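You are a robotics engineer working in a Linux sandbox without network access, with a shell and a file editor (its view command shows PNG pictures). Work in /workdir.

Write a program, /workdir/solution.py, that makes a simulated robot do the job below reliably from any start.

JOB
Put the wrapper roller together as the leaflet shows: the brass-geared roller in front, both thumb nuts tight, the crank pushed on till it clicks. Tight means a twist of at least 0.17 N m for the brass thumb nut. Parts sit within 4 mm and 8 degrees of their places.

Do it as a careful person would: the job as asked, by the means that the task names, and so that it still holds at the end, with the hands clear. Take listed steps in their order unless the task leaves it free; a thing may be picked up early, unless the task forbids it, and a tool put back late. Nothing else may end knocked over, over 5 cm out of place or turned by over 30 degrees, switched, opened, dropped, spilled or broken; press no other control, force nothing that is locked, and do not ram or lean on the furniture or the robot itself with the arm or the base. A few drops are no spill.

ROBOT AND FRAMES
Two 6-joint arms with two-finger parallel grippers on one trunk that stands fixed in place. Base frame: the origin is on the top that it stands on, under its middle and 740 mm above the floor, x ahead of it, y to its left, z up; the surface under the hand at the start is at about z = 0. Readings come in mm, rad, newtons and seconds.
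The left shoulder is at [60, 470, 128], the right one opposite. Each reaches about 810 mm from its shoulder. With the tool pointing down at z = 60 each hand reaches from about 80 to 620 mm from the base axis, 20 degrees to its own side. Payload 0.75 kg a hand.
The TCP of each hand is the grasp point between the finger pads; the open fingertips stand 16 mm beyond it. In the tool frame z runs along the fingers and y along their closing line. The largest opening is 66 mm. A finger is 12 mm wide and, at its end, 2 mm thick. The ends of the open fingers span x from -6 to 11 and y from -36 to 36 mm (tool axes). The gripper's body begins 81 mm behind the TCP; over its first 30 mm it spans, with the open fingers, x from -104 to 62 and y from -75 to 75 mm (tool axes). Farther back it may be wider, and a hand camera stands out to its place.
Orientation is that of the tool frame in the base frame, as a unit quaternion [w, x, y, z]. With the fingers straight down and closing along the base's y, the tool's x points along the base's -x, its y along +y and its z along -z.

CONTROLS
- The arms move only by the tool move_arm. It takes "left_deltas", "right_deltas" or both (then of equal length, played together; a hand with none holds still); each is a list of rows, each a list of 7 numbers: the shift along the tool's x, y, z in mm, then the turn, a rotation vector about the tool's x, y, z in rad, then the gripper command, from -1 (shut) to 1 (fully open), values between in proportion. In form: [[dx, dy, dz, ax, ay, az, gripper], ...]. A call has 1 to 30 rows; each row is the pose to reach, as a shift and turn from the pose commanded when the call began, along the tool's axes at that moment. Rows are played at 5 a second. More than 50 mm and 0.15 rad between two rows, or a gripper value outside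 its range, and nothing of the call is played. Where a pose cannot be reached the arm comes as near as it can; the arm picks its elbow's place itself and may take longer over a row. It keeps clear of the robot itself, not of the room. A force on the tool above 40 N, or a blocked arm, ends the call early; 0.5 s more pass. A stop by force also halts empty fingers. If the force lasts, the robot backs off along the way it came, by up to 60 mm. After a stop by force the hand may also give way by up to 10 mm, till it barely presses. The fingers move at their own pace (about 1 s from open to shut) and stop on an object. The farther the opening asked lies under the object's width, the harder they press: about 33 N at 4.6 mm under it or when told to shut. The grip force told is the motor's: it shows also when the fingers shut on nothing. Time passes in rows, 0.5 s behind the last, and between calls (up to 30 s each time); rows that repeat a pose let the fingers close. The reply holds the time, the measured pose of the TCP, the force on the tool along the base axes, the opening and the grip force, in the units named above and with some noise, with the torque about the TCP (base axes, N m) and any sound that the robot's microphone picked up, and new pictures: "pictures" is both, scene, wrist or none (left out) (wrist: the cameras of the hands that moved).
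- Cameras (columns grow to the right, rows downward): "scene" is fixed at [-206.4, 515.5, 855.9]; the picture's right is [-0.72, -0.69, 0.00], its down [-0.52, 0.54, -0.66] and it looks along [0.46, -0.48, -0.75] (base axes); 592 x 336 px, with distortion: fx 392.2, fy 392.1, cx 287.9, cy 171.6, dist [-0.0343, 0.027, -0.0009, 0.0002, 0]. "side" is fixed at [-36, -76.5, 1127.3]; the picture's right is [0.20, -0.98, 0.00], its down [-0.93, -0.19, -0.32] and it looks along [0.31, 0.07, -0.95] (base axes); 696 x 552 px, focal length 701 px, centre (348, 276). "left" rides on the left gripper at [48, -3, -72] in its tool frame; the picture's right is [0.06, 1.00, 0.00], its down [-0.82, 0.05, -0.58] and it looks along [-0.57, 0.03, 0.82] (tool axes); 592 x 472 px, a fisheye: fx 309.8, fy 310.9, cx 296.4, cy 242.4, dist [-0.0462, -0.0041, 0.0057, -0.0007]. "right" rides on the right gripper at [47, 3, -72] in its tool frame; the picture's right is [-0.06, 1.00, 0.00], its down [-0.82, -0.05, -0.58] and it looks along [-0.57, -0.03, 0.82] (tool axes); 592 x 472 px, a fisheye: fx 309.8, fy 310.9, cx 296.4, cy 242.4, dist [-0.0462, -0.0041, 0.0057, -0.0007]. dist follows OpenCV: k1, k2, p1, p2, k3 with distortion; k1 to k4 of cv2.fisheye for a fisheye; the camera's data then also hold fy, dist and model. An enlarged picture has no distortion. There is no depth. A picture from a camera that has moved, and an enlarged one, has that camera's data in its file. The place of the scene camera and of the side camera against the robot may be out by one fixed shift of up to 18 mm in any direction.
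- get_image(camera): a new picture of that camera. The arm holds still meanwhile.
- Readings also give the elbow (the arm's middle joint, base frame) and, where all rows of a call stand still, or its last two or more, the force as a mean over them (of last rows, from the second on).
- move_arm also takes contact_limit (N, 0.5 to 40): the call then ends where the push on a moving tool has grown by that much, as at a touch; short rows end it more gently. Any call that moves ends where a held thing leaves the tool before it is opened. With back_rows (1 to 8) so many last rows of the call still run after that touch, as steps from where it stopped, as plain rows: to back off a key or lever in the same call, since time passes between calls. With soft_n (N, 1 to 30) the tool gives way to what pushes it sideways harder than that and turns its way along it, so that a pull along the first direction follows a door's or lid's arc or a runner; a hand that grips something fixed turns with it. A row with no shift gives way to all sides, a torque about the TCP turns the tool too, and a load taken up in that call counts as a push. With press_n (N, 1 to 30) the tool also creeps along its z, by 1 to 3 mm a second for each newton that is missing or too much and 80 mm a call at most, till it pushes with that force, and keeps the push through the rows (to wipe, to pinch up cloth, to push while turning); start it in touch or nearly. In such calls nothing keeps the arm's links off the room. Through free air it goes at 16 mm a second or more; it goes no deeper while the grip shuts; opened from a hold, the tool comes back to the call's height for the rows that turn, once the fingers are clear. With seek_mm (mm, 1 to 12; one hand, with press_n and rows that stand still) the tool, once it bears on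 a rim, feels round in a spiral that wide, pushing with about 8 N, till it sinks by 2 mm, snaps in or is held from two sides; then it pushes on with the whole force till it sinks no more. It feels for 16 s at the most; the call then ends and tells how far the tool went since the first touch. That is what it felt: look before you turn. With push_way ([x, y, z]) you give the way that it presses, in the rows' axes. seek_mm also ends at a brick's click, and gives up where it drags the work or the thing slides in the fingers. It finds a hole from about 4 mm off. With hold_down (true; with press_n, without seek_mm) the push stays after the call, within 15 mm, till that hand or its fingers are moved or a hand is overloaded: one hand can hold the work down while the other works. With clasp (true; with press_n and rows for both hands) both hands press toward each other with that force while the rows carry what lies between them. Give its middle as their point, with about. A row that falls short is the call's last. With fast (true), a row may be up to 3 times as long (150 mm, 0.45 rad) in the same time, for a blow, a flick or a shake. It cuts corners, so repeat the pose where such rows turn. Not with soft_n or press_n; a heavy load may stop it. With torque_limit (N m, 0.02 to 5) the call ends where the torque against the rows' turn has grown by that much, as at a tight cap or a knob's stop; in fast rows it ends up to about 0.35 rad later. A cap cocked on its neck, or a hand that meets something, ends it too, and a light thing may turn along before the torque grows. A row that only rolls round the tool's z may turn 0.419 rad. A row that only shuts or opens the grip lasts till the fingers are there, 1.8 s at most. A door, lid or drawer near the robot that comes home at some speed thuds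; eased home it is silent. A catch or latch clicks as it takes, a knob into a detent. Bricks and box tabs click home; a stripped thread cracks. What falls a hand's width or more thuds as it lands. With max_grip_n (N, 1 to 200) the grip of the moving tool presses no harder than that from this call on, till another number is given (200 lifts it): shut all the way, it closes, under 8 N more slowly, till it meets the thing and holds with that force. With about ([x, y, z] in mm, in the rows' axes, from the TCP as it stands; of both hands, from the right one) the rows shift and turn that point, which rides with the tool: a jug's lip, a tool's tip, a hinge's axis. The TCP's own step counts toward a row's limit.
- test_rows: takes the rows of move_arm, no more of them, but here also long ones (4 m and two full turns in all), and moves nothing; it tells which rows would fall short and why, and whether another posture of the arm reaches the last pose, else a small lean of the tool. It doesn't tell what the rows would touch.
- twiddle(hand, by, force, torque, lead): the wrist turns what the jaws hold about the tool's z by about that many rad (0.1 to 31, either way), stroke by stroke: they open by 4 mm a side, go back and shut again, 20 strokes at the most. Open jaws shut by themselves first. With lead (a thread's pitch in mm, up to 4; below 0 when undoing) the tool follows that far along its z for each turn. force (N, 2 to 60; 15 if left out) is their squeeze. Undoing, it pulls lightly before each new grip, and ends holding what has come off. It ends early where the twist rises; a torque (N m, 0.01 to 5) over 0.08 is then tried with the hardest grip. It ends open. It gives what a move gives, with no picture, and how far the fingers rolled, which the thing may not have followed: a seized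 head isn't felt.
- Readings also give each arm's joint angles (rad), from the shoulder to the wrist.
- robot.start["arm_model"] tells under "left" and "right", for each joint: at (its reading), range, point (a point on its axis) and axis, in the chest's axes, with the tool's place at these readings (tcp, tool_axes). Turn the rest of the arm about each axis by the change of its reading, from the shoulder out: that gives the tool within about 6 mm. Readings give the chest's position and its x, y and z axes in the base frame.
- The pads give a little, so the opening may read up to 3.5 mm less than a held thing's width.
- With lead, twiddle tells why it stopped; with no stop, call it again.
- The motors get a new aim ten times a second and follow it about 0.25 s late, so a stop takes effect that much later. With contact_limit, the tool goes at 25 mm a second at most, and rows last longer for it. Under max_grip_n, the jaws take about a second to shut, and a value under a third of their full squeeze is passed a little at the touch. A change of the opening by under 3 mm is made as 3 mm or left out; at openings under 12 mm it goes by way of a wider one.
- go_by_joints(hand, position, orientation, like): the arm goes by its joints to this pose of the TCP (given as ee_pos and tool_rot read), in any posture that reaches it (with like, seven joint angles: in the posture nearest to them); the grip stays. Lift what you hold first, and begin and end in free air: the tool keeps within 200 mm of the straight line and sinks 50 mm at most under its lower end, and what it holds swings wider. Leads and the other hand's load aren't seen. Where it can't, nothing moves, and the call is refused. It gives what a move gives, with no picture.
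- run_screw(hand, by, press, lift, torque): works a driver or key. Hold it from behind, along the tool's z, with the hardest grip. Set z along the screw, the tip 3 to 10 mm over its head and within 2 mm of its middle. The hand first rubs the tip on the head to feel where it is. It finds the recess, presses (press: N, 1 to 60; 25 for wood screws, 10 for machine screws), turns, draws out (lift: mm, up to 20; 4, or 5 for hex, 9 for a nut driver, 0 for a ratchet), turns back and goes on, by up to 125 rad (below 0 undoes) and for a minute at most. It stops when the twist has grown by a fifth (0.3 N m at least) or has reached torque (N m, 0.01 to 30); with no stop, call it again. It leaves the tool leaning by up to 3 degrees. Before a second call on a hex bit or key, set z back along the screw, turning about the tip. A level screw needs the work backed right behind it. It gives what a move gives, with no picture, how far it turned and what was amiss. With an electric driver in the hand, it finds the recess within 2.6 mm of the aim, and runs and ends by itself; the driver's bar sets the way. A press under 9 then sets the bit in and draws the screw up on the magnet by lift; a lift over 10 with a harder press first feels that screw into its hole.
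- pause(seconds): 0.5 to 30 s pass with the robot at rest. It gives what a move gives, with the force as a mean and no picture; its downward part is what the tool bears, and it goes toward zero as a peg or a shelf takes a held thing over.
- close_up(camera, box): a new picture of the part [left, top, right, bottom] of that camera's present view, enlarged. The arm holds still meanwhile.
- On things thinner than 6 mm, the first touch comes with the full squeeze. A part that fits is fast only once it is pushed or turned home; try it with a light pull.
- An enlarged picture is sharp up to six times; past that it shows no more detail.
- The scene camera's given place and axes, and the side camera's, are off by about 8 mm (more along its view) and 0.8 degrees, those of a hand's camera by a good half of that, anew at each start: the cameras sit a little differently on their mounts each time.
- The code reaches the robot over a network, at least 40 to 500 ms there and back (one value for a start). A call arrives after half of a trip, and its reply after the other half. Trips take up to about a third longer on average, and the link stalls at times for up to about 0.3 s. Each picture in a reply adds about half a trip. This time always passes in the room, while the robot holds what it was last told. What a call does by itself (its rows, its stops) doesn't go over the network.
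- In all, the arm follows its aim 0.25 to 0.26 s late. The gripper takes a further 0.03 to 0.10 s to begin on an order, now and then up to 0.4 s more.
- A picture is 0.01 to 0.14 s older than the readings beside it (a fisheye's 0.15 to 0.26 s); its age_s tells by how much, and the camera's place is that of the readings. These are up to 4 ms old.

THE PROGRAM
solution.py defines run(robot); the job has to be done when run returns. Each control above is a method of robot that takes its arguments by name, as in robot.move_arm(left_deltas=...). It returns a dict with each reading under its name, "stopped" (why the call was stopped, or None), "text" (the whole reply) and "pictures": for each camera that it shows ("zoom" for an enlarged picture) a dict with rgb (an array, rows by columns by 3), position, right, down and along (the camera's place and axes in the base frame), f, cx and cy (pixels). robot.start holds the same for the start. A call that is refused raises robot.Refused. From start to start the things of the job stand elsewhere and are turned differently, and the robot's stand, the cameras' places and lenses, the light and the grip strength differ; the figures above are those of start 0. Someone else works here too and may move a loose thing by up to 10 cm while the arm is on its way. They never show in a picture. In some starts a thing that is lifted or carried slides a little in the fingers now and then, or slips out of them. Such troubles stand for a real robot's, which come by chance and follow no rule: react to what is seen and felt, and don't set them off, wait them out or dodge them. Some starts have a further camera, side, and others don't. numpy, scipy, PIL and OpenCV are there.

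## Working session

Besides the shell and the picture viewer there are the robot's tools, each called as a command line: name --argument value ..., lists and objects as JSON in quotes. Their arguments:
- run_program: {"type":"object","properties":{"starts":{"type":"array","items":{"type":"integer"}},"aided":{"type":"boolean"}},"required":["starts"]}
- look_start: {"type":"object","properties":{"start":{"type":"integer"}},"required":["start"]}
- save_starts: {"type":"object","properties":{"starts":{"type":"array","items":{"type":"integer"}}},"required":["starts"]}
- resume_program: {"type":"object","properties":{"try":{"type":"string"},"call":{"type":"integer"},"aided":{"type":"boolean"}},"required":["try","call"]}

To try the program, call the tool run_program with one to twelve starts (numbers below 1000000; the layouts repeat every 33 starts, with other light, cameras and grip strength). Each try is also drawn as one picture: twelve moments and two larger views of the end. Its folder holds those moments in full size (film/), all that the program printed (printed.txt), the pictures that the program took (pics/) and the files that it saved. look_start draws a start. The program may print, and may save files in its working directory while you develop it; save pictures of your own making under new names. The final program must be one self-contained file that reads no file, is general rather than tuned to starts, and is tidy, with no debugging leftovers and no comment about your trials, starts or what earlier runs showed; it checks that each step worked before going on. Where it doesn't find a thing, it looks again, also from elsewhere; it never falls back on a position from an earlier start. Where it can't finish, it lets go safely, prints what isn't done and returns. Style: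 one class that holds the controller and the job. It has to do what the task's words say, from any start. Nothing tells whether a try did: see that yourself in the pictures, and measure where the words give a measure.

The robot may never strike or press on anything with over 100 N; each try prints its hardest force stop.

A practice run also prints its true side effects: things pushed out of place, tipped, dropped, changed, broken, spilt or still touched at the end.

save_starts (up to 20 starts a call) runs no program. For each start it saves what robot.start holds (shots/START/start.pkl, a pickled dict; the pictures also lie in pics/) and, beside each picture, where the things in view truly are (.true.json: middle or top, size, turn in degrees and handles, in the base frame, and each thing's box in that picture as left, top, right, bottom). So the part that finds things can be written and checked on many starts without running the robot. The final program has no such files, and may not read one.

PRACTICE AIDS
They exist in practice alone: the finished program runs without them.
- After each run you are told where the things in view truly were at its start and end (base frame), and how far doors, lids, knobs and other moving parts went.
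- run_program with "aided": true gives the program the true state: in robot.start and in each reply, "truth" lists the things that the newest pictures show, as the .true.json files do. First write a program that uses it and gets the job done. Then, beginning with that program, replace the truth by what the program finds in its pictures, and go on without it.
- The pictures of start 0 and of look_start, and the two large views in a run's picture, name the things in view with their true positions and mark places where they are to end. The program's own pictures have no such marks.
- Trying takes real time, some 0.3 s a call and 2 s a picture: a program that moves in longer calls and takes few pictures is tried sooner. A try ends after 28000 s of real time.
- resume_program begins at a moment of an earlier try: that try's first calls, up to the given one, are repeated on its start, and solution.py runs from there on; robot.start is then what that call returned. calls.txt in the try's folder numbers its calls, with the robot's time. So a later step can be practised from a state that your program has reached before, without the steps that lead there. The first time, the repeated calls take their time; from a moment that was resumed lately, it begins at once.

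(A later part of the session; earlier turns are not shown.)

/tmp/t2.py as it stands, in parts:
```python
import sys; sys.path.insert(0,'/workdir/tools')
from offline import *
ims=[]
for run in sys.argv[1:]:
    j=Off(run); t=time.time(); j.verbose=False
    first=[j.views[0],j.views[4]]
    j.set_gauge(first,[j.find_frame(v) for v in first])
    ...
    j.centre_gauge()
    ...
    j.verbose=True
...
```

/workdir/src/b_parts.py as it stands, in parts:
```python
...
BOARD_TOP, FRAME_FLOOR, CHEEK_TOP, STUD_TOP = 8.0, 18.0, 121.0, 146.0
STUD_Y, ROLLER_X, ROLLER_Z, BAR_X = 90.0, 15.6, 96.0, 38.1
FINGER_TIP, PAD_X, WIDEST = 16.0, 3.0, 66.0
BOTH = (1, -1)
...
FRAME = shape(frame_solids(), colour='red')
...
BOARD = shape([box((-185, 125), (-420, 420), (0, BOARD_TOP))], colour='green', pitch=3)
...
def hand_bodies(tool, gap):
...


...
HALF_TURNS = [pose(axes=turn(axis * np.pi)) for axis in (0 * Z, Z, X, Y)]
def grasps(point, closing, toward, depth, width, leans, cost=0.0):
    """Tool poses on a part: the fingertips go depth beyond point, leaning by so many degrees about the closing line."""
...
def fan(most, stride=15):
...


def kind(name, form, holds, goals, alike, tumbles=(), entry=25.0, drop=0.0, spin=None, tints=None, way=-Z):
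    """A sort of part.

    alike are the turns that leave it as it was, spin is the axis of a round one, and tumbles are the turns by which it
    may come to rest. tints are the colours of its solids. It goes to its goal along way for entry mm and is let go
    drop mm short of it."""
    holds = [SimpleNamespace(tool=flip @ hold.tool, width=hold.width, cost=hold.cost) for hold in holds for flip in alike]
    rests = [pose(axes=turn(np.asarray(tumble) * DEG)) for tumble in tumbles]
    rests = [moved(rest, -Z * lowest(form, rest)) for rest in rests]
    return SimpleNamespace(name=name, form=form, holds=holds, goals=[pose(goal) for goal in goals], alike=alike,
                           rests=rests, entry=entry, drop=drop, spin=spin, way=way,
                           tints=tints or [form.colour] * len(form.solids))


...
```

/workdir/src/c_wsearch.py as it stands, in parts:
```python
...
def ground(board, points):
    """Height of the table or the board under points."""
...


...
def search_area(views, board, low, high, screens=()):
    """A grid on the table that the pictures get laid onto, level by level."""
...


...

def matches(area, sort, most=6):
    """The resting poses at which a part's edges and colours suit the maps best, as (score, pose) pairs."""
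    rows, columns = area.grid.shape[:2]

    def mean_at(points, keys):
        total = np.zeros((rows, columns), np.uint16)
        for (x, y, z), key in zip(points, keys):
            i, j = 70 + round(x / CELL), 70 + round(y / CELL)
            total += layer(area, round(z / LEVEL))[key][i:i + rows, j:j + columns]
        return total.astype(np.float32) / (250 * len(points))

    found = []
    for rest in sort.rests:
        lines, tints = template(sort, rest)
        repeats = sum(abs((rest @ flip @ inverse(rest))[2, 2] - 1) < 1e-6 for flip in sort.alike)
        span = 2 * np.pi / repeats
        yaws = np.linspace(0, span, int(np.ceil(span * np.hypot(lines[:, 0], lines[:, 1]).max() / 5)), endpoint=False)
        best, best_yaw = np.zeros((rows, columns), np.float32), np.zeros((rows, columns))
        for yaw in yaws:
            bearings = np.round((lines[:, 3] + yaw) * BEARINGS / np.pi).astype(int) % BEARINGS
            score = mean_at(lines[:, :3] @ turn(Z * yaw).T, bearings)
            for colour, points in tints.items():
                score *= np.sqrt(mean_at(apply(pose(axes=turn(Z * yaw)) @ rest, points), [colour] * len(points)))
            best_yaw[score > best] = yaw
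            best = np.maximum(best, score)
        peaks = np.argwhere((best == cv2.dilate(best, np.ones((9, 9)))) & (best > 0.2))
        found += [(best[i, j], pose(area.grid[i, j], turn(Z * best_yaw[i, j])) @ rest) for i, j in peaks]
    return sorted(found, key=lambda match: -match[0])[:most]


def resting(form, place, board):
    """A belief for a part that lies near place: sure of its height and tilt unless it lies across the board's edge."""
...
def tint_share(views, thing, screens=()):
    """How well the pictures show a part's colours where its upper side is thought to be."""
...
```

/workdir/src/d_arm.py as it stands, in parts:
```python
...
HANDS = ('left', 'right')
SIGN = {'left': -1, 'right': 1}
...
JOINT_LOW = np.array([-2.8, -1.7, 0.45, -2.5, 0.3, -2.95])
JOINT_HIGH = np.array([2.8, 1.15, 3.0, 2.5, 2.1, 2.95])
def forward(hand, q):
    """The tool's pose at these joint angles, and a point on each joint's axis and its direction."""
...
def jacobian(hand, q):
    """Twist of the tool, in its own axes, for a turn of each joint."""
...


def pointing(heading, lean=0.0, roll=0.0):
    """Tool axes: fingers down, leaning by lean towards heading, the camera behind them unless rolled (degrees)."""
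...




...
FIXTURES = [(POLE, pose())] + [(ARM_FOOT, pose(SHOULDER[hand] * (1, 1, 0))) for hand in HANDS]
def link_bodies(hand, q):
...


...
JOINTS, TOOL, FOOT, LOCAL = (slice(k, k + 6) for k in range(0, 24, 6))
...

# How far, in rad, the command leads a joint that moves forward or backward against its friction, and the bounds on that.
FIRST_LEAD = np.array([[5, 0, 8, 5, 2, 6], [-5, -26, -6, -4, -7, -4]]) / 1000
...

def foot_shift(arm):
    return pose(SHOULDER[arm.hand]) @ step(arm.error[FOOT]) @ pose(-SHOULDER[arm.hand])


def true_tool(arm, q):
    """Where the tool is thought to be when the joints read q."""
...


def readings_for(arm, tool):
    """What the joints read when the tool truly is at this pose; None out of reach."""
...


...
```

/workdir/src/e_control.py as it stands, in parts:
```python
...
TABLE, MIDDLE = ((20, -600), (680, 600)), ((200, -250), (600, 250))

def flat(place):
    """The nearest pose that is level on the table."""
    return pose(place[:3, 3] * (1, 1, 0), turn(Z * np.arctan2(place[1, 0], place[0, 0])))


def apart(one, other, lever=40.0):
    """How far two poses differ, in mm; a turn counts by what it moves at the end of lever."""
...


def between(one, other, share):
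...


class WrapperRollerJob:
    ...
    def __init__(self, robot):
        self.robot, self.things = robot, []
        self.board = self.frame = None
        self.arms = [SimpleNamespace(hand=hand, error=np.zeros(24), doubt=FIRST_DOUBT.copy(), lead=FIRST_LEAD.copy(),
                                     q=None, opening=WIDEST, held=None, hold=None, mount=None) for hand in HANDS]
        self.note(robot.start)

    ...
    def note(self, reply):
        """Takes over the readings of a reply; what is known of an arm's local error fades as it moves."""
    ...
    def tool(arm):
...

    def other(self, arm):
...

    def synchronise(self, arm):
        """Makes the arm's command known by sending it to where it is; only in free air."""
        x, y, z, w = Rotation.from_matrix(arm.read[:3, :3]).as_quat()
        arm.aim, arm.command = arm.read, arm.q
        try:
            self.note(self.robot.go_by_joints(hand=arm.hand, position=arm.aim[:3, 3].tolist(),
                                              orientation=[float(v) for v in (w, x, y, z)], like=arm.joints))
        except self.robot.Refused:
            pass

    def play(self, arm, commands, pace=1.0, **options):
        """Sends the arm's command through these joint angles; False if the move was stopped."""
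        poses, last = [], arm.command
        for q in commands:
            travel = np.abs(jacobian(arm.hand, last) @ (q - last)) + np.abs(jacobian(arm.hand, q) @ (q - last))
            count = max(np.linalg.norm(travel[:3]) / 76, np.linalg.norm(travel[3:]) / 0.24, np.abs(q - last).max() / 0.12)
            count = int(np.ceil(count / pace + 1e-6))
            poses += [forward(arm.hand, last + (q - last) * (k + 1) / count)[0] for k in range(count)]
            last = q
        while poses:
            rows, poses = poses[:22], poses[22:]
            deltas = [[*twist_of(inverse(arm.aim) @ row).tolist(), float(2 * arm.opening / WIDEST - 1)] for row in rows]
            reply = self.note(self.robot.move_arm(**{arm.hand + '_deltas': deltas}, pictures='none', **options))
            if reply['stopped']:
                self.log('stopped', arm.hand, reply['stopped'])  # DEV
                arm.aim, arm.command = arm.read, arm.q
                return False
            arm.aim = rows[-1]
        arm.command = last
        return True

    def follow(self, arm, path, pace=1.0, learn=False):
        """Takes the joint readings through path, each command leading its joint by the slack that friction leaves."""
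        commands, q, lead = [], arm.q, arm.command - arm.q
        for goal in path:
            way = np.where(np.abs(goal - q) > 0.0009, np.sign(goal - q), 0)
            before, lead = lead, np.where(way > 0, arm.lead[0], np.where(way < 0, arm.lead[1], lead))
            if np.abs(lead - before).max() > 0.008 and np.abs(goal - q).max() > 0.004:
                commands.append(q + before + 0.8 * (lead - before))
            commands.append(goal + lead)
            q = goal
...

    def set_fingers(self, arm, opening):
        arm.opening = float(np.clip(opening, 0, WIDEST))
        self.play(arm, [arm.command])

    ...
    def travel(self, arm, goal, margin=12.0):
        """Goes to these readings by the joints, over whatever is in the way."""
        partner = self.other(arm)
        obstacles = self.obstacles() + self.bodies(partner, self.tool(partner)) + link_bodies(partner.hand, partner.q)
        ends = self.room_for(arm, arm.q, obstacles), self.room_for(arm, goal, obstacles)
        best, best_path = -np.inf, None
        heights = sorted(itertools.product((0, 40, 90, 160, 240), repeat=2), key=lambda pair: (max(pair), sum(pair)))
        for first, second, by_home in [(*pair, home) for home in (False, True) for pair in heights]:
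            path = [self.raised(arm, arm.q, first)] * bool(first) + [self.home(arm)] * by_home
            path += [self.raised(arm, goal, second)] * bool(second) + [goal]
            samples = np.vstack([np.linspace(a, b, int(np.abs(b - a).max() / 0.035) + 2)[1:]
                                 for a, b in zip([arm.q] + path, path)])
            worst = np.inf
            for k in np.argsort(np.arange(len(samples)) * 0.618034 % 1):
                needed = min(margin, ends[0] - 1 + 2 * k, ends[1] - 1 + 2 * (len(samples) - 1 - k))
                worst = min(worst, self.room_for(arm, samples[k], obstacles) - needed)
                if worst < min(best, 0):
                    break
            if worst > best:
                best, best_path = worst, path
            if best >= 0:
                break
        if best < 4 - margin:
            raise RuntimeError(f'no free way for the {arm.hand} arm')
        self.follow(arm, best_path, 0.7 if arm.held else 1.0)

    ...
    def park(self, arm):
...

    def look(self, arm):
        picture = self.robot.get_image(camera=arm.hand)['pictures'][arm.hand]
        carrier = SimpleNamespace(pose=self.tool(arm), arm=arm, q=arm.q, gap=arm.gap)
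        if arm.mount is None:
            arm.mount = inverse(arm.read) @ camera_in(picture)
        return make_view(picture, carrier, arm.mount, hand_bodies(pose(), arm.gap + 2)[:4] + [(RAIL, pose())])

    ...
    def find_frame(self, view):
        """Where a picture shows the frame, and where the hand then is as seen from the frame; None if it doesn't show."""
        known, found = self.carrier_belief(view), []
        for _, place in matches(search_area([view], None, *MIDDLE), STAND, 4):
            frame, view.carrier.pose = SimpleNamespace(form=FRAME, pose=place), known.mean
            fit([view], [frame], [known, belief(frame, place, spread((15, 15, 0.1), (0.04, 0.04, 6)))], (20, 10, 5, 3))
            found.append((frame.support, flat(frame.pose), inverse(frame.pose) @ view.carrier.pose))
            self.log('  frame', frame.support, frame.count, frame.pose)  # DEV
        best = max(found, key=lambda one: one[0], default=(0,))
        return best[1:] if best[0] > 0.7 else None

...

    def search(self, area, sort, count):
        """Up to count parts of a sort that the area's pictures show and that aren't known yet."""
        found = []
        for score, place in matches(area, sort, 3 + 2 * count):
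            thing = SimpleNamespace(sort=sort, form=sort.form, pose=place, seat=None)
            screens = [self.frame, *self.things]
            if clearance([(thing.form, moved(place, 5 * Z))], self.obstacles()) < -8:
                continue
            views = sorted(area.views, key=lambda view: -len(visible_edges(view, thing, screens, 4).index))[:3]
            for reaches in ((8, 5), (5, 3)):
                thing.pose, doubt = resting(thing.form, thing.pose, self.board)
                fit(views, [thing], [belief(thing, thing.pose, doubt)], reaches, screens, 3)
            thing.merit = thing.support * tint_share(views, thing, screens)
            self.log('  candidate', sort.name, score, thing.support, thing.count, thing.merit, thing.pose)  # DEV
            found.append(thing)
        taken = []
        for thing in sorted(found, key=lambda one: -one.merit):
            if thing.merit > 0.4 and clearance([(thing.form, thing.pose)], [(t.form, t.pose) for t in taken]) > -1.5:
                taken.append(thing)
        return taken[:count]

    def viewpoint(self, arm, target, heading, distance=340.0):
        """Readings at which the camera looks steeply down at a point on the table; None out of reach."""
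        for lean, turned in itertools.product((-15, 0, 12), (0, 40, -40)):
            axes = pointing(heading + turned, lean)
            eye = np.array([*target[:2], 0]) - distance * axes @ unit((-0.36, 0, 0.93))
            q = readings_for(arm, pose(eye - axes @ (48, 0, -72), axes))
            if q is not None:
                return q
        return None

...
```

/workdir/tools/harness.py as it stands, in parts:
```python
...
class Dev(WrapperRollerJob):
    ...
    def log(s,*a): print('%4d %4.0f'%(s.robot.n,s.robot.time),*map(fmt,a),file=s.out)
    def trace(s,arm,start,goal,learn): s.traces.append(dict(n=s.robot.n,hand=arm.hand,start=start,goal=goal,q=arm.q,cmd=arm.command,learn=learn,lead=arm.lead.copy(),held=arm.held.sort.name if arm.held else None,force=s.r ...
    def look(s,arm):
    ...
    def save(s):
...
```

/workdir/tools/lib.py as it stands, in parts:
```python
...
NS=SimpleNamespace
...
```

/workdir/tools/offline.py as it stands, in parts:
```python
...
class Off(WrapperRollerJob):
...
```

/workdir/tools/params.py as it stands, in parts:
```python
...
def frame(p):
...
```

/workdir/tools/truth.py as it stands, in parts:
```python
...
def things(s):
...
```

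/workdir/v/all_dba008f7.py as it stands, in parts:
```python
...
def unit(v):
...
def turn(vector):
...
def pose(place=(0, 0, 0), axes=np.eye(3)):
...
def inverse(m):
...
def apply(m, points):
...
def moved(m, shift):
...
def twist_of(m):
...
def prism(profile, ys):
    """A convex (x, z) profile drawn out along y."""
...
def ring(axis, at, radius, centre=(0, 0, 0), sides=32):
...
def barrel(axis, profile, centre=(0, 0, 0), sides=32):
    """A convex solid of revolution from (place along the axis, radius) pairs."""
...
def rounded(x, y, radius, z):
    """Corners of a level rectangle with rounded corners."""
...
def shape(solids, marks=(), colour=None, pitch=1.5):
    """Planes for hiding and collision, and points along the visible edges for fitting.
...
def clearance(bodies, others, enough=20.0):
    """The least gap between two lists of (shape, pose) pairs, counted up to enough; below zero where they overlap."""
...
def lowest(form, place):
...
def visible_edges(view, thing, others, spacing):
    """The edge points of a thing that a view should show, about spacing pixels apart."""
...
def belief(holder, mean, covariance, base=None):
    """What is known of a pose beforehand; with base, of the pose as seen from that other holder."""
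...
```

```bash
cd /workdir; python3 - <<'EOF'
s=open('src/e_control.py').read()
a=s.index('    def synchronise'); b=s.index('    def set_fingers')
s=s[:a]+'''    def synchronise(self, arm):
        """Makes the arm's command known by sending it to where it is; only in free air."""
        x, y, z, w = Rotation.from_matrix(arm.read[:3, :3]).as_quat()
        self.halted(arm)
        try:
            self.note(self.robot.go_by_joints(hand=arm.hand, position=arm.aim[:3, 3].tolist(),
                                              orientation=[float(v) for v in (w, x, y, z)], like=arm.joints))
        except self.robot.Refused:
            pass

    @staticmethod
    def halted(arm):
        """After a stop the command is where the arm stands."""
        arm.aim, arm.command, arm.goal, arm.ways = arm.read, arm.q, arm.q, np.zeros(6)

    def play(self, arm, commands, pace=1.0, **options):
        """Sends the arm's command through these joint angles; False if the move was stopped."""
        poses, last = [], arm.command
        for q in commands:
            travel = np.abs(jacobian(arm.hand, last) @ (q - last)) + np.abs(jacobian(arm.hand, q) @ (q - last))
            count = max(np.linalg.norm(travel[:3]) / 76, np.linalg.norm(travel[3:]) / 0.24, np.abs(q - last).max() / 0.12)
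            count = int(np.ceil(count / pace + 1e-6))
            poses += [forward(arm.hand, last + (q - last) * (k + 1) / count)[0] for k in range(count)]
            last = q
        while poses:
            rows, poses = poses[:22], poses[22:]
            deltas = [[*twist_of(inverse(arm.aim) @ row).tolist(), float(2 * arm.opening / WIDEST - 1)] for row in rows]
            reply = self.note(self.robot.move_arm(**{arm.hand + '_deltas': deltas}, pictures='none', **options))
            if reply['stopped']:
                self.log('stopped', arm.hand, reply['stopped'])  # DEV
                self.halted(arm)
                return False
            arm.aim = rows[-1]
        arm.command = last
        return True

    def follow(self, arm, path, pace=1.0, learn=0.0):
        """Takes the joint readings through path; each command leads its joint by its sag and its slack in friction."""
        commands = []
        for goal in path:
            before, arm.ways = arm.ways, np.where(np.abs(goal - arm.goal) > 0.003, np.sign(goal - arm.goal), arm.ways)
            if np.any(before != arm.ways):
                commands.append(arm.goal + arm.sag + (0.2 * before + 0.8 * arm.ways) * SLACK)
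            commands.append(goal + arm.sag + arm.ways * SLACK)
            arm.goal = goal
        if not self.play(arm, commands, pace):
            raise RuntimeError(f'the {arm.hand} arm was stopped: {self.reply["stopped"]}')
        self.trace(arm, learn)  # DEV
        arm.sag = np.clip(arm.sag + learn * (arm.goal - arm.q), *SAG_LIMITS)

    def reach(self, arm, tool):
        q = readings_for(arm, tool)
        if q is None:
            raise RuntimeError(f'a pose is out of reach of the {arm.hand} arm')
        return q

    def line(self, arm, tool, pace=0.6, learn=0.0):
        """A straight move of the true tool."""
        start = true_tool(arm, arm.goal)
        count = int(apart(start, tool, 100) / 20) + 1
        self.follow(arm, [self.reach(arm, between(start, tool, (k + 1) / count)) for k in range(count)], pace, learn)

    def settle(self, arm, tool, way, within=0.8, points=((0, 0, 0),), tries=7):
        """Comes to a pose with every joint turning as it will on the way on, till points of the tool are so near
        their lines along that way. Tells how far off they stay."""
        q = self.reach(arm, tool)
        onward = np.linalg.solve(jacobian(arm.hand, q + arm.error[JOINTS]), np.r_[way @ tool[:3, :3], 0, 0, 0])
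        ways = np.where(onward > -0.00015, 1, -1)
        for attempt in range(tries):
            self.follow(arm, [q - ways * RUN_UP, q], learn=0.8 if attempt == 0 else 0.5)
            miss = apply(self.tool(arm), points) - apply(tool, points)
            off = np.linalg.norm(miss - 0.65 * np.outer(miss @ way, way), axis=1).max()
            if off <= within:
                break
        return off

'''+s[b:]
s=s.replace("lead=FIRST_LEAD.copy(),","sag=FIRST_SAG,")
s=s.replace("self.follow(arm, best_path, 0.7 if arm.held else 1.0)","self.follow(arm, best_path, 0.7 if arm.held else 1.0, learn=0.5)")
open('src/e_control.py','w').write(s)
s=open('src/d_arm.py').read()
a=s.index("# How far, in rad"); b=s.index("def foot_shift")
s=s[:a]+'''# Per joint, in rad: half the band in which friction holds it, how far it sags, and the run-up that takes up the band.
SLACK = np.array([5, 12, 6, 5, 5, 5]) / 1000
FIRST_SAG = np.array([0, -13, -6, 0, -2, 0]) / 1000
SAG_LIMITS = np.array([[-10, -50, -45, -14, -25, -14], [10, 5, 15, 14, 15, 14]]) / 1000
RUN_UP = np.array([5, 8, 10, 8, 10, 8]) / 1000


'''+s[b:]
open('src/d_arm.py','w').write(s)
s=open('tools/harness.py').read()
a=s.index("    def trace"); b=s.index("    def look")
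s=s[:a]+"    def trace(s,arm,learn): s.traces.append(dict(n=s.robot.n,hand=arm.hand,goal=arm.goal,q=arm.q,cmd=arm.command,learn=learn,sag=arm.sag,ways=arm.ways,held=arm.held.sort.name if arm.held else None,force=s.reply[arm.hand+'_ft_force']))\n"+s[b:]
open('tools/harness.py','w').write(s)
EOF
cat > solution.py <<'EOF'
import sys; sys.path.insert(0,'/workdir/tools')
from harness import *
def run(robot):
    j=Dev(robot)
    try:
        for arm in j.arms: j.synchronise(arm)
        for arm in j.arms:
            j.park(j.other(arm)); j.park(arm); side=-SIGN[arm.hand]
            for p,hd,ln in (((400,side*60,230),side*-50,20),((415,side*90,200),side*-50,0),((300,side*250,180),side*-30,0),((400,0,230),side*-50,30),((250,side*30,150),side*-50,0)):
                G=pose(p,pointing(hd,ln)); j.travel(arm,j.reach(arm,G))
                for d in ((0,0,0),(2,-1,0)):
                    G=moved(G,np.array(d,float)); n=j.robot.n; off=j.settle(arm,G,-Z,.7); n=j.robot.n-n
                    es=[j.tool(arm)[:3,3]-G[:3,3]]
                    for dz in (5,10,25):
                        H=moved(G,-dz*Z); j.line(arm,H); es.append(j.tool(arm)[:3,3]-H[:3,3])
                    j.log(n,off,*['%4.1f %4.1f %4.1f |'%tuple(e) for e in es],np.round(arm.sag*1e3).astype(int),arm.ways.astype(int))
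                    j.line(arm,G)
    finally: j.save()
EOF
```

```text
(no output)
```

run_program --starts '[5]' --aided true

```text
start 5: the program ran to its end; ended at 181 s after 144 calls; force stops 0; side effects: none; picture: runs/016_start5/film.png
truly, at the start (base frame, mm): steel flour pan middle [274.0, 270.0, 18.0], turned -166.0 degrees; white wiper bar middle [515.0, -290.0, 23.0], turned -90.0 degrees; drive roller middle [490.0, 281.0, 25.0], turned 0.0 degrees; blue bearing block middle [280.0, 145.0, 23.0], turned 0.0 degrees; white wiper bar middle [470.0, -290.0, 23.0], turned -90.0 degrees; idler roller middle [420.0, 292.0, 25.0], turned 0.0 degrees; blue bearing block middle [225.0, 52.0, 19.0], turned 55.0 degrees; yellow hopper middle [204.0, -325.0, 26.0], turned -55.0 degrees; grey gear guard middle [375.0, -195.0, 58.0], turned -90.0 degrees; brass thumb nut middle [294.0, -44.0, 17.0], turned 3.0 degrees; brass thumb nut middle [275.0, -155.0, 17.0], turned -90.0 degrees; crank middle [400.0, -317.0, 19.0], turned 0.0 degrees; red roller frame middle [415.0, 14.0, 77.0], turned -90.0 degrees; green drying board middle [385.0, 0.0, 11.0], turned -90.0 degrees; wrapper roller leaflet middle [637.0, 0.0, 133.0], turned -90.0 degrees
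truly, at the end (base frame, mm): steel flour pan middle [274.0, 270.0, 18.0], turned -166.0 degrees; white wiper bar middle [515.0, -290.0, 23.0], turned -90.0 degrees; drive roller middle [490.0, 281.0, 25.0], turned 0.0 degrees; blue bearing block middle [280.0, 145.0, 23.0], turned 0.0 degrees; white wiper bar middle [470.0, -290.0, 23.0], turned -90.0 degrees; idler roller middle [420.0, 292.0, 25.0], turned 0.0 degrees; blue bearing block middle [225.0, 52.0, 19.0], turned 55.0 degrees; yellow hopper middle [204.0, -325.0, 26.0], turned -55.0 degrees; grey gear guard middle [375.0, -195.0, 58.0], turned -90.0 degrees; brass thumb nut middle [294.0, -44.0, 17.0], turned 3.0 degrees; brass thumb nut middle [275.0, -155.0, 17.0], turned -90.0 degrees; crank middle [400.0, -317.0, 19.0], turned 0.0 degrees; red roller frame middle [415.0, 14.0, 77.0], turned -90.0 degrees; green drying board middle [385.0, 0.0, 11.0], turned -90.0 degrees; wrapper roller leaflet middle [637.0, 0.0, 133.0], turned -90.0 degrees
calls 144 pics 0 real 87 cpu 2
```

```bash
cd /workdir; cat runs/016_start5/log.txt
```

```text
  10   16 2 0.42 -0.4  0.0  0.1 | -0.0 -0.5  1.0 | -0.5  0.1 -0.3 | -0.4 -0.5 -0.3 | [0.0 -18.0 -13.0 0.0 229.2 0.0] [1.0 -1.0 1.0 57.3 -57.3 57.3]
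  15   21 1 0.15 -0.1 -0.1 -0.0 | -0.3 -0.9 -0.8 | -0.1 -1.3 -0.8 | -0.6 -1.4 -0.1 | [-1.0 -21.0 -7.0 0.0 -114.6 57.3] [1.0 -1.0 1.0 57.3 -57.3 57.3]
  23   31 3 0.67  0.5  0.5 -0.2 |  0.1 -0.6  2.4 |  0.3 -1.0  0.3 |  0.4 -0.9  0.6 | [0.0 -26.0 -5.0 -57.3 -57.3 171.9] [1.0 -1.0 1.0 57.3 -57.3 57.3]
  33   44 6 0.48  0.4 -0.3 -0.2 | -0.6  0.5 -0.4 | -0.8  0.1 -0.2 | -0.6  0.3  0.4 | [1.0 -28.0 0.0 -171.9 -57.3 57.3] [1.0 -1.0 1.0 57.3 -57.3 57.3]
  40   53 2 0.41 -0.1  0.4 -0.2 |  0.3 -0.4 -0.0 | -0.3 -0.2  0.0 | -0.3 -0.3  0.6 | [-1.0 -17.0 -5.0 0.0 57.3 -171.9] [1.0 1.0 1.0 57.3 -57.3 57.3]
  45   58 1 0.67  0.1  0.6 -0.5 | -0.5 -1.4  0.1 | -0.7 -1.0 -0.1 | -0.3 -1.6  0.2 | [1.0 -14.0 -10.0 0.0 343.8 114.6] [1.0 1.0 1.0 57.3 -57.3 57.3]
  56   73 6 0.29 -0.3  0.1 -0.0 | -0.3 -0.2 -0.1 | -0.7 -0.1 -0.3 | -0.5 -0.4  0.7 | [0.0 -25.0 -4.0 -57.3 -286.5 -171.9] [1.0 -1.0 1.0 57.3 -57.3 57.3]
  67   87 7 0.20  0.1 -0.0 -0.5 | -1.7 -0.1  0.1 | -1.3 -0.4  5.0 | -1.7 -0.6  1.1 | [1.0 -26.0 -5.0 -171.9 -171.9 114.6] [1.0 -1.0 1.0 57.3 -57.3 57.3]
  74   96 2 0.61  0.3  0.4  1.0 | -0.5 -0.5  0.5 | -0.1 -1.1  0.2 | -0.3 -1.5  0.4 | [2.0 -17.0 -11.0 -229.2 343.8 114.6] [1.0 1.0 1.0 57.3 -57.3 57.3]
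  79  101 1 0.22  0.1  0.2 -0.0 |  0.2 -1.4  0.3 | -0.3 -1.0 -0.8 | -0.5 -0.7 -0.5 | [1.0 -17.0 -11.0 -114.6 343.8 0.0] [1.0 1.0 1.0 57.3 -57.3 57.3]
  87  114 2 0.28  0.1 -0.1 -0.8 | -0.3  0.3  0.6 | -0.1  0.6  0.2 | -0.1  0.7  0.0 | [-2.0 -21.0 -8.0 -57.3 -114.6 -57.3] [1.0 -1.0 1.0 57.3 -57.3 57.3]
  92  119 1 0.60  0.5  0.1 -0.6 | -0.1 -0.2  0.8 |  0.2  0.3  1.1 | -0.6  0.2  1.2 | [-1.0 -24.0 -4.0 -114.6 -286.5 -57.3] [1.0 -1.0 1.0 57.3 -57.3 57.3]
  99  128 2 0.59  0.5 -0.3 -0.1 |  0.3  0.2  0.5 |  0.3  0.3  0.3 |  0.6  0.4 -0.2 | [-2.0 -24.0 -8.0 -57.3 -57.3 0.0] [1.0 -1.0 1.0 57.3 -57.3 57.3]
 105  135 2 0.31 -0.2 -0.2 -0.0 | -0.3  0.2  0.8 | -0.0  0.4  1.2 | -0.5  0.1  0.7 | [1.0 -26.0 -5.0 -229.2 -57.3 57.3] [1.0 -1.0 1.0 57.3 -57.3 57.3]
 111  143 1 0.52 -0.5 -0.2 -0.2 | -1.1  0.2 -0.1 | -0.5  0.9  0.6 | -0.5  0.4  0.3 | [-2.0 -15.0 -8.0 -114.6 171.9 114.6] [1.0 1.0 1.0 57.3 -57.3 57.3]
 117  149 2 0.28  0.1  0.2  0.6 |  0.2  0.5  0.1 |  0.4  0.5 -0.5 |  0.9  1.1  0.2 | [-1.0 -15.0 -8.0 -57.3 57.3 -57.3] [1.0 1.0 1.0 57.3 -57.3 57.3]
 126  161 4 0.13  0.1 -0.0  0.3 | -0.3  0.1  0.5 | -0.7  1.0  0.9 | -1.1  0.9  1.7 | [-2.0 -23.0 -6.0 0.0 -343.8 -57.3] [1.0 -1.0 1.0 57.3 -57.3 57.3]
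 131  166 1 0.40  0.3 -0.0 -0.6 | -0.7  0.3  0.3 | -0.3  0.6  2.5 | -0.5  0.1  1.5 | [0.0 -25.0 -3.0 -343.8 -458.4 114.6] [1.0 -1.0 1.0 57.3 -57.3 57.3]
 138  175 2 0.31 -0.2  0.2 -0.2 |  0.0  0.7 -0.7 | -0.1  0.6 -0.5 |  0.2  0.5  0.6 | [0.0 -17.0 -13.0 -229.2 229.2 171.9] [1.0 1.0 1.0 57.3 -57.3 57.3]
 143  180 1 0.55  0.4  0.3  0.6 |  0.0 -0.1 -0.3 |  0.0  0.0 -0.7 | -0.1 -0.4 -0.6 | [0.0 -16.0 -13.0 -171.9 343.8 229.2] [1.0 1.0 1.0 57.3 -57.3 57.3]
```

```bash
cd /workdir
python3 - <<'EOF'
s=open('src/e_control.py').read()
s=s.replace("np.where(np.abs(goal - arm.goal) > 0.003, np.sign(goal - arm.goal), arm.ways)","np.sign(goal - arm.goal) * (np.abs(goal - arm.goal) > 0.001)")
s=s.replace("            if np.any(before != arm.ways):\n","            if np.any(arm.ways * before < np.abs(arm.ways)):\n")
s=s.replace("ways = np.where(onward > -0.00015, 1, -1)","ways = np.where(onward > -0.0001, 1, -1)")
a=s.index("    def search(self"); b=s.index("    def viewpoint")
s=s[:a]+'''    def search(self, area, sort, count):
        """Up to count parts of a sort that the area's pictures show and that aren't known yet."""
        found, screens = [], [self.frame, *self.things]
        occupied = [(thing.sort.bulk, thing.pose) for thing in self.things] + [(FRAME, self.frame.pose), *FIXTURES]
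        free = (match for match in matches(area, sort) if clearance([(sort.bulk, match[1])], occupied) > -7)
        for score, place in itertools.islice(free, 3 + 2 * count):
            thing = SimpleNamespace(sort=sort, form=sort.form, pose=place, seat=None)
            views = sorted(area.views, key=lambda view: -len(visible_edges(view, thing, screens, 4).index))[:3]
            for reaches in ((8, 5), (5, 3)):
                thing.pose, doubt = resting(thing.form, thing.pose, self.board)
                fit(views, [thing], [belief(thing, thing.pose, doubt)], reaches, screens, 3)
            thing.merit = thing.support * thing.count / (thing.count + 8) * np.sqrt(tint_share(views, thing, screens))
            self.log('  candidate', sort.name, score, thing.support, thing.count, thing.merit, thing.pose)  # DEV
            found.append(thing)
        taken = []
        for thing in sorted(found, key=lambda one: -one.merit):
            if thing.merit > 0.42 and clearance([(sort.form, thing.pose)], occupied) > -4:
                taken.append(thing)
                occupied.append((sort.bulk, thing.pose))
        return taken[:count]

'''+s[b:]
open('src/e_control.py','w').write(s)
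s=open('src/d_arm.py').read()
s=s.replace("SLACK = np.array([5, 12, 6, 5, 5, 5])","SLACK = np.array([4.5, 14, 6, 5, 5, 5])").replace("FIRST_SAG = np.array([0, -13, -6, 0, -2, 0])","FIRST_SAG = np.array([0, -18, -8, 0, 0, 0])")
open('src/d_arm.py','w').write(s)
s=open('src/c_wsearch.py').read()
s=s.replace("def matches(area, sort, most=6):","def matches(area, sort):").replace("key=lambda match: -match[0])[:most]","key=lambda match: -match[0])[:40]")
open('src/c_wsearch.py','w').write(s)
s=open('src/e_control.py').read()
s=s.replace("matches(search_area([view], None, *MIDDLE), STAND, 4):","matches(search_area([view], None, *MIDDLE), STAND)[:4]:")
open('src/e_control.py','w').write(s)

s=open('src/b_parts.py').read()
a=s.index("def kind(")
s=s[:a]+'''def kind(name, form, holds, seats, alike, tumbles, route, drop=0, spin=None, tints=None):
    """A sort of part.

    alike are the turns that leave it as it was, spin is the axis of a round one, tumbles are the turns by which it may
    come to rest, and tints are the colours of its solids. It comes to a seat by way of the offsets in route and may be
    let go up to drop mm short of it."""
    holds = [SimpleNamespace(tool=flip @ hold.tool, width=hold.width, cost=hold.cost) for hold in holds for flip in alike]
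    rests = [pose(axes=turn(np.asarray(tumble) * DEG)) for tumble in tumbles]
    rests = [moved(rest, -Z * lowest(form, rest)) for rest in rests]
    return SimpleNamespace(name=name, form=form, bulk=shape([form.corners], pitch=3), holds=holds, alike=alike, rests=rests,
                           seats=[pose(seat) for seat in seats], route=np.array(route, float), drop=drop, spin=spin,
                           tints=tints or [form.colour] * len(form.solids))


def pan_kind():
    form = shape([np.vstack([rounded(49.5, 75.5, 7, 19.3), rounded(48.5, 74.5, 7, 0)])])
    holds = [hold for y in (0, 15, -15, 30, -30) for hold in grasps((49, y, 20), X, -Z, 15, 2, fan(30, 10), abs(y) / 30)]
    return kind('pan', form, holds, [(0, 0, FRAME_FLOOR)], HALF_TURNS[:2], [0 * X], [112 * Z, 12 * Z], tints=['pale'])


def bar_kind():
    form = shape([box((-4, 4), (-102, 102), (-15, 15))], colour='pale')
    holds = [hold for y in (0, 20, -20, 40, -40) for hold in grasps((0, y, 15), X, -Z, 19, 8, fan(45), abs(y) / 60)]
    holds += [hold for y in (0, 25, -25) for hold in grasps((4, y, 0), Z, -X, 6.5, 30, fan(30), 1 + abs(y) / 40)]
    return kind('bar', form, holds, [(BAR_X, -1.2, 103), (-BAR_X, -1.2, 103)], HALF_TURNS, [0 * X, 90 * Y], [40 * Z])


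def roller_kind(name, end, x, gear_colour):
    form = shape([barrel(1, [(-75.5, 14), (-74.5, 15), (74.5, 15), (75.5, 14)]), barrel(1, [(end, 5), (-75.5, 5)], sides=24),
                  barrel(1, [(75.5, 5), (106, 5)], sides=24), barrel(1, [(106, 16), (115, 16)])])
    holds = [hold for y in (5, 20, -10) for hold in grasps((0, y, 0), X, -Z, 5.5, 30, fan(40, 10), abs(y - 5) / 30)]
    return kind(name, form, holds, [(x, 0, ROLLER_Z)], HALF_TURNS[:1], [0 * X], [48 * Z], drop=24, spin=Y,
                tints=['pale', None, None, gear_colour])


def block_kind():
    legs = [prism([(s * 10.9, 19.2), (s * 20.5, 19.2), (s * 20.5, 1.5), (s * 18.5, 0), (s * 12.9, 0), (s * 10.9, 1.5)],
                  (-10, 10)) for s in BOTH]
    form = shape([box((-46, 46), (-10, 10), (19.2, 29))] + legs, [(ring(2, 29, 3.7, sides=16), Z)], 'blue')
    holds = [hold for x in (0, 15, -15) for hold in grasps((x, 0, 29), Y, -Z, 9, 20, fan(30), abs(x) / 60)]
    holds += [hold for x in (34, -34) for hold in grasps((x, 10, 24.1), Z, -Y, 13, 10, fan(45), 1)]
    return kind('block', form, holds, [(0, s * STUD_Y, CHEEK_TOP - 19.2) for s in BOTH], HALF_TURNS[:2],
                [0 * X, 90 * X, 180 * X], [31 * Z], drop=12)


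def nut_kind():
    form = shape([barrel(2, [(5, 11.6), (18, 11.6)]), barrel(2, [(0, 7.6), (5, 7.6)])],
                 [(ring(2, 18, 3.1, sides=16), Z)], pitch=1)
    holds = [SimpleNamespace(tool=pose(11 * Z, turn(X * np.pi) @ turn(Y * lean * DEG)) @ pose(-9 * Z), width=23, cost=abs(lean) / 5)
             for lean in (0, 3, -3, 6, -6)]
    return kind('nut', form, holds, [(0, s * STUD_Y, CHEEK_TOP + 9.8) for s in BOTH],
                [pose(axes=turn(Z * k * 30 * DEG)) for k in range(12)], [0 * X, 90 * X, 180 * X], [20 * Z], drop=15, spin=Z,
                tints=['yellow', 'yellow'])


def guard_kind():
    form = shape([box((-42, 42), (10, 12), (0, 100)), box((-40, 40), (-12, 10), (98, 100))]
                 + [box((s * 40, s * 42), (-12, 10), (0, 100)) for s in BOTH], colour='pale')
    holds = [hold for x in (38, -38) for hold in grasps((x, 0, 100), Y, -Z, 9, 24, fan(45))]
    holds += [hold for s in BOTH for hold in grasps((s * 41, -12, 50), X, Y, 16, 2, fan(60), 2)]
    return kind('guard', form, holds, [(0, 115.5, FRAME_FLOOR)], HALF_TURNS[:1], [0 * X, -90 * X, 90 * X],
                [(0, 22, 40), (0, 0.5, 23)], drop=12)


def hopper_kind():
    solids = []
    for s in BOTH:
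        solids += [box((-47, 47), (s * 73.3, s * 76.5), (8.6, 44)), box((s * 44, s * 47), (-73, 73), (0, 10)),
                   prism([(s * 14.3, 8.6), (s * 17.8, 8.6), (s * 47, 42.4), (s * 43.2, 42.4)], (-73.3, 73.3))]
    slope = unit((29, 0, 33.8))
    holds = [hold for y in (0, 20, -20)
             for hold in grasps((45.1, y, 42.4), np.cross(slope, Y), -slope, 20, 3, fan(45), abs(y) / 40)]
    return kind('hopper', shape(solids, colour='yellow'), holds, [(0, 0, 109.4)], HALF_TURNS[:2], [0 * X, 180 * Y],
                [48 * Z, 18 * Z])


def crank_kind():
    form = shape([barrel(1, [(-27, 11), (0, 11)]), box((-6.5, 6.5), (-26.7, -22.5), (-61.5, -8)),
                  barrel(1, [(-85, 9), (-84, 10), (-27.7, 10), (-26.7, 9)], (0, 0, -57))])
    holds = [hold for s in BOTH for hold in grasps((0, -13, 0), Z, s * X, 7, 22, fan(45))]
    return kind('crank', form, holds, [(-ROLLER_X, -104, ROLLER_Z)], HALF_TURNS[:1], [-90 * Y, 90 * Y], [-26 * Y],
                tints=['pale', None, 'dark'])


PAN, BAR, BLOCK, NUT, GUARD, HOPPER, CRANK = (make() for make in (pan_kind, bar_kind, block_kind, nut_kind, guard_kind,
                                                                  hopper_kind, crank_kind))
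IDLER, DRIVE = roller_kind('idler', -101.5, ROLLER_X, 'dark'), roller_kind('drive roller', -123.5, -ROLLER_X, 'yellow')
STAND = kind('frame', FRAME, [], [], HALF_TURNS[:1], [0 * X], [])
LEAFLET_ORDER = (PAN, BAR, IDLER, DRIVE, BLOCK, NUT, GUARD, HOPPER, CRANK)
SEARCH_ORDER = (HOPPER, BLOCK, DRIVE, IDLER, NUT, CRANK, PAN, GUARD, BAR)


'''
open('src/b_parts.py','w').write(s)
EOF
cat > src/f_plan.py <<'EOF'

    # ------------------------------------------------------------ choosing a hand, a hold and a way

    def access(self, arm, hold, place, route, obstacles, play):
        """The cost of having a part in this hold at place, coming or going by route, and the opening to use there.

        play lists by how much the fingers might open, the best first."""
        tool = place @ hold.tool
        stops = [tool @ pose(-Z * BACK * share) for share in (0, 0.4, 1)] + [moved(tool, shift) for shift in route]
        postures = [readings_for(arm, stop) for stop in stops]
        if any(q is None for q in postures):
            return np.inf, None
        cost = max(strain(q) for q in postures)
        own_foot = FIXTURES[1 + HANDS.index(arm.hand)]
        if clearance(link_bodies(arm.hand, postures[0]), [body for body in obstacles if body is not own_foot]) < 10:
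            return np.inf, None
        best = np.inf, None
        for rank, extra in enumerate(play):
            opening, room = min(hold.width + extra, WIDEST), 5.0
            for k, stop in enumerate(stops):
                bodies = hand_bodies(stop, opening if k < 3 else hold.width)
                room = min(clearance(bodies, obstacles, room), *(lowest(*body) for body in bodies))
                if room < 0.4:
                    break
            else:
                best = min(best, (cost + 0.4 * rank + (5 - room) ** 2 / 12, opening), key=lambda one: one[0])
                if room > 3:
                    break
        return best

    def seat_targets(self, sort):
        """The free seats of a sort, in every way round that the part can sit there."""
        taken = [thing.seat[:3, 3] for thing in self.things if thing.seat is not None]
        turns = [pose(axes=turn(Y * angle * DEG)) for angle in fan(90)] if sort is CRANK else sort.alike
        route = sort.route @ self.frame.pose[:3, :3].T
        return [SimpleNamespace(seat=seat @ flip, place=self.frame.pose @ seat @ flip, route=route, drop=sort.drop, cost=rank / 2)
                for rank, seat in enumerate(sort.seats) for flip in turns
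                if all(np.linalg.norm(seat[:3, 3] - other) > 3 for other in taken)]

    def delivery(self, arm, hold, targets, obstacles, limit=np.inf):
        """The cheapest way to leave a part held so at one of the targets; None if none is cheaper than limit."""
        best = None
        for target in targets:
            way = -unit(target.route[-1])
            for drop in range(0, target.drop + 1, 3):
                if target.cost + drop / 12 >= limit:
                    break
                cost, opening = self.access(arm, hold, moved(target.place, -way * drop), target.route + way * drop,
                                            obstacles, (14, 7))
                if cost + target.cost + drop / 12 < limit:
                    limit = cost + target.cost + drop / 12
                    best = SimpleNamespace(target=target, drop=drop, opening=opening, cost=limit)
        return best

    def spot_targets(self, thing, obstacles):
        """Free places on the board where a part can be put down so that a hand can take it on to a seat."""
        sort, seats = thing.sort, self.seat_targets(thing.sort)
        onward = [(arm, hold, self.delivery(arm, hold, seats, obstacles)) for arm in self.arms for hold in sort.holds]
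        onward = [(arm, hold, hold.cost + leave.cost) for arm, hold, leave in onward if leave]
        others = [body for body in obstacles if body[0] is not BOARD]
        targets = []
        for (x, y), rest, yaw in itertools.product(SPOTS, sort.rests, range(0, 360, 30)):
            place = self.board.pose @ pose((x, y, BOARD_TOP), turn(Z * yaw * DEG)) @ rest
            under = ground(self.board, apply(place, sort.form.corners))
            place = moved(place, Z * (under.max() - BOARD_TOP))
            room = clearance([(sort.bulk, place)], others, 30)
            if under.min() < under.max() or room < 10:
                continue
            costs = []
            for arm, hold, cost in onward:
                tool = place @ hold.tool
                q = readings_for(arm, tool @ pose(-Z * BACK)) if tool[2, 2] < -0.5 else None
                costs += [] if q is None else [cost + strain(q)]
            if costs:
                targets.append(SimpleNamespace(seat=None, place=place, route=np.array([20 * Z]), drop=0,
                                               cost=min(costs) + (30 - room) / 10))
        return sorted(targets, key=lambda target: target.cost)

    def choose(self, thing, targets, obstacles):
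        """The best hand and hold for taking a part to one of the targets; None if there is none."""
        best, limit = None, np.inf
        for hold, arm in itertools.product(sorted(thing.sort.holds, key=lambda one: one.cost), self.arms):
            if hold.cost >= limit:
                break
            cost, opening = self.access(arm, hold, thing.pose, [LIFT * Z], obstacles, (24, 16, 10))
            leave = self.delivery(arm, hold, targets, obstacles, limit - hold.cost - cost) if opening else None
            if leave:
                limit = hold.cost + cost + leave.cost
                best = SimpleNamespace(arm=arm, hold=hold, opening=opening, leave=leave, cost=limit)
        return best

    def plan(self, thing):
        """How to take a part to its seat, or else to a place from which it can go on."""
        obstacles = self.obstacles([thing])
        best = self.choose(thing, self.seat_targets(thing.sort), obstacles)
        return best or self.choose(thing, self.spot_targets(thing, obstacles), obstacles)
EOF
python3 - <<'EOF'
s=open('/workdir/src/e_control.py').read()
s=s.replace("\n\n\ndef flat(place)","""
SPOTS = [(x, y) for x in (-135, -165, -105, -240) for y in (0, 50, -50, 100, -100)]
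BACK, LIFT = 30.0, 30.0


def strain(q):
    \"\"\"A cost for postures that are stretched out or near a joint's limit.\"\"\"
    return 2 * max(0, 0.9 - q[2]) + 3 * np.maximum(0, 0.15 - np.minimum(q - JOINT_LOW, JOINT_HIGH - q)).sum()


def flat(place)""")
open('/workdir/src/e_control.py','w').write(s)
EOF
cat > tools/plantest.py <<'EOF'
import sys; sys.path.insert(0,'/workdir/tools')
from offline import *
def world(s):
    j=Off.__new__(Off); j.things=[]; j.verbose=False
    j.arms=[NS(hand=hand,error=np.zeros(24),q=None,opening=WIDEST,held=None,hold=None) for hand in HANDS]
    T=TR.things(s); fr=[t for t in T if 'frame' in t['name']][0]
    o=np.array(fr['centre'])-(0,14,77); j.frame=NS(form=FRAME,pose=pose(o)); j.board=NS(form=BOARD,pose=pose(o))
    K={'pan':PAN,'bar':BAR,'drive':DRIVE,'idler':IDLER,'block':BLOCK,'nut':NUT,'guard':GUARD,'hopper':HOPPER,'crank':CRANK}
    for t in T:
        k=[v for n,v in K.items() if n in t['name'].split()]
        if not k: continue
        k=k[0]; R=turn(Z*(t['yaw']+90)*DEG)
        if k in(DRIVE,IDLER): R=np.eye(3)
        elif k is CRANK: R=turn(-Y*90*DEG)
        elif t['tilt']>60: R=R@turn((Y if k is BAR else X)*90*DEG)
        P=pose(np.array(t['centre'])-R@k.form.centre,R)
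        j.things.append(NS(sort=k,form=k.form,pose=P,seat=None,tilt=t['tilt']))
    return j
if __name__=='__main__':
  for s in map(int,sys.argv[1:]):
    j=world(s); out=[]; t0=time.time()
    for sort in LEAFLET_ORDER:
        for th in [t for t in j.things if t.sort is sort]:
            txt=sort.name[:4]+':'
            for leg in range(3):
                p=j.plan(th)
                if not p: txt+='FAIL'; break
                tl=p.leave.target.place@p.hold.tool
                txt+='%s%.1f/%d%s '%(p.arm.hand[0],p.cost,np.degrees(np.arccos(-tl[2,2])),'d%d'%p.leave.drop if p.leave.drop else '')
                th.pose=p.leave.target.place; th.seat=p.leave.target.seat
                if th.seat is not None: break
            if th.seat is None: th.seat=j.seat_targets(sort)[0].seat; th.pose=j.frame.pose@th.seat
            out.append(txt.strip())
    print(s,j.frame.pose[:2,3].astype(int),' | '.join(out),'%.0fs'%(time.time()-t0),flush=True)
EOF
python3 tools/plantest.py 0 9 25
```

```text
0 [415   0] pan:l1.9/10 | bar:r0.8/30 | bar:FAIL | idle:FAIL | driv:FAIL | bloc:l0.2/0 | bloc:r0.7/0 | nut:r0.8/0 | nut:r0.4/0 l0.3/0 | guar:FAIL | hopp:r0.0/40 | cran:r0.4/15 65s
9 [415   0] pan:l1.9/10 | bar:r1.1/30 | bar:r0.9/15 | idle:FAIL | driv:FAIL | bloc:l5.0/90d12 | bloc:l5.8/0 l5.8/0 l5.8/0 | nut:r0.8/0 | nut:r0.4/0 l0.3/0 | guar:FAIL | hopp:r0.0/40 | cran:r0.4/15 68s
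25 [415 -50] pan:l3.4/10 | bar:r3.4/90 | bar:r0.5/15 | idle:FAIL | driv:FAIL | bloc:r1.7/0 | bloc:l0.6/15 | nut:r0.6/0 | nut:r1.9/0 l1.8/6 | guar:FAIL | hopp:r0.0/40 | cran:r0.4/15 35s
```

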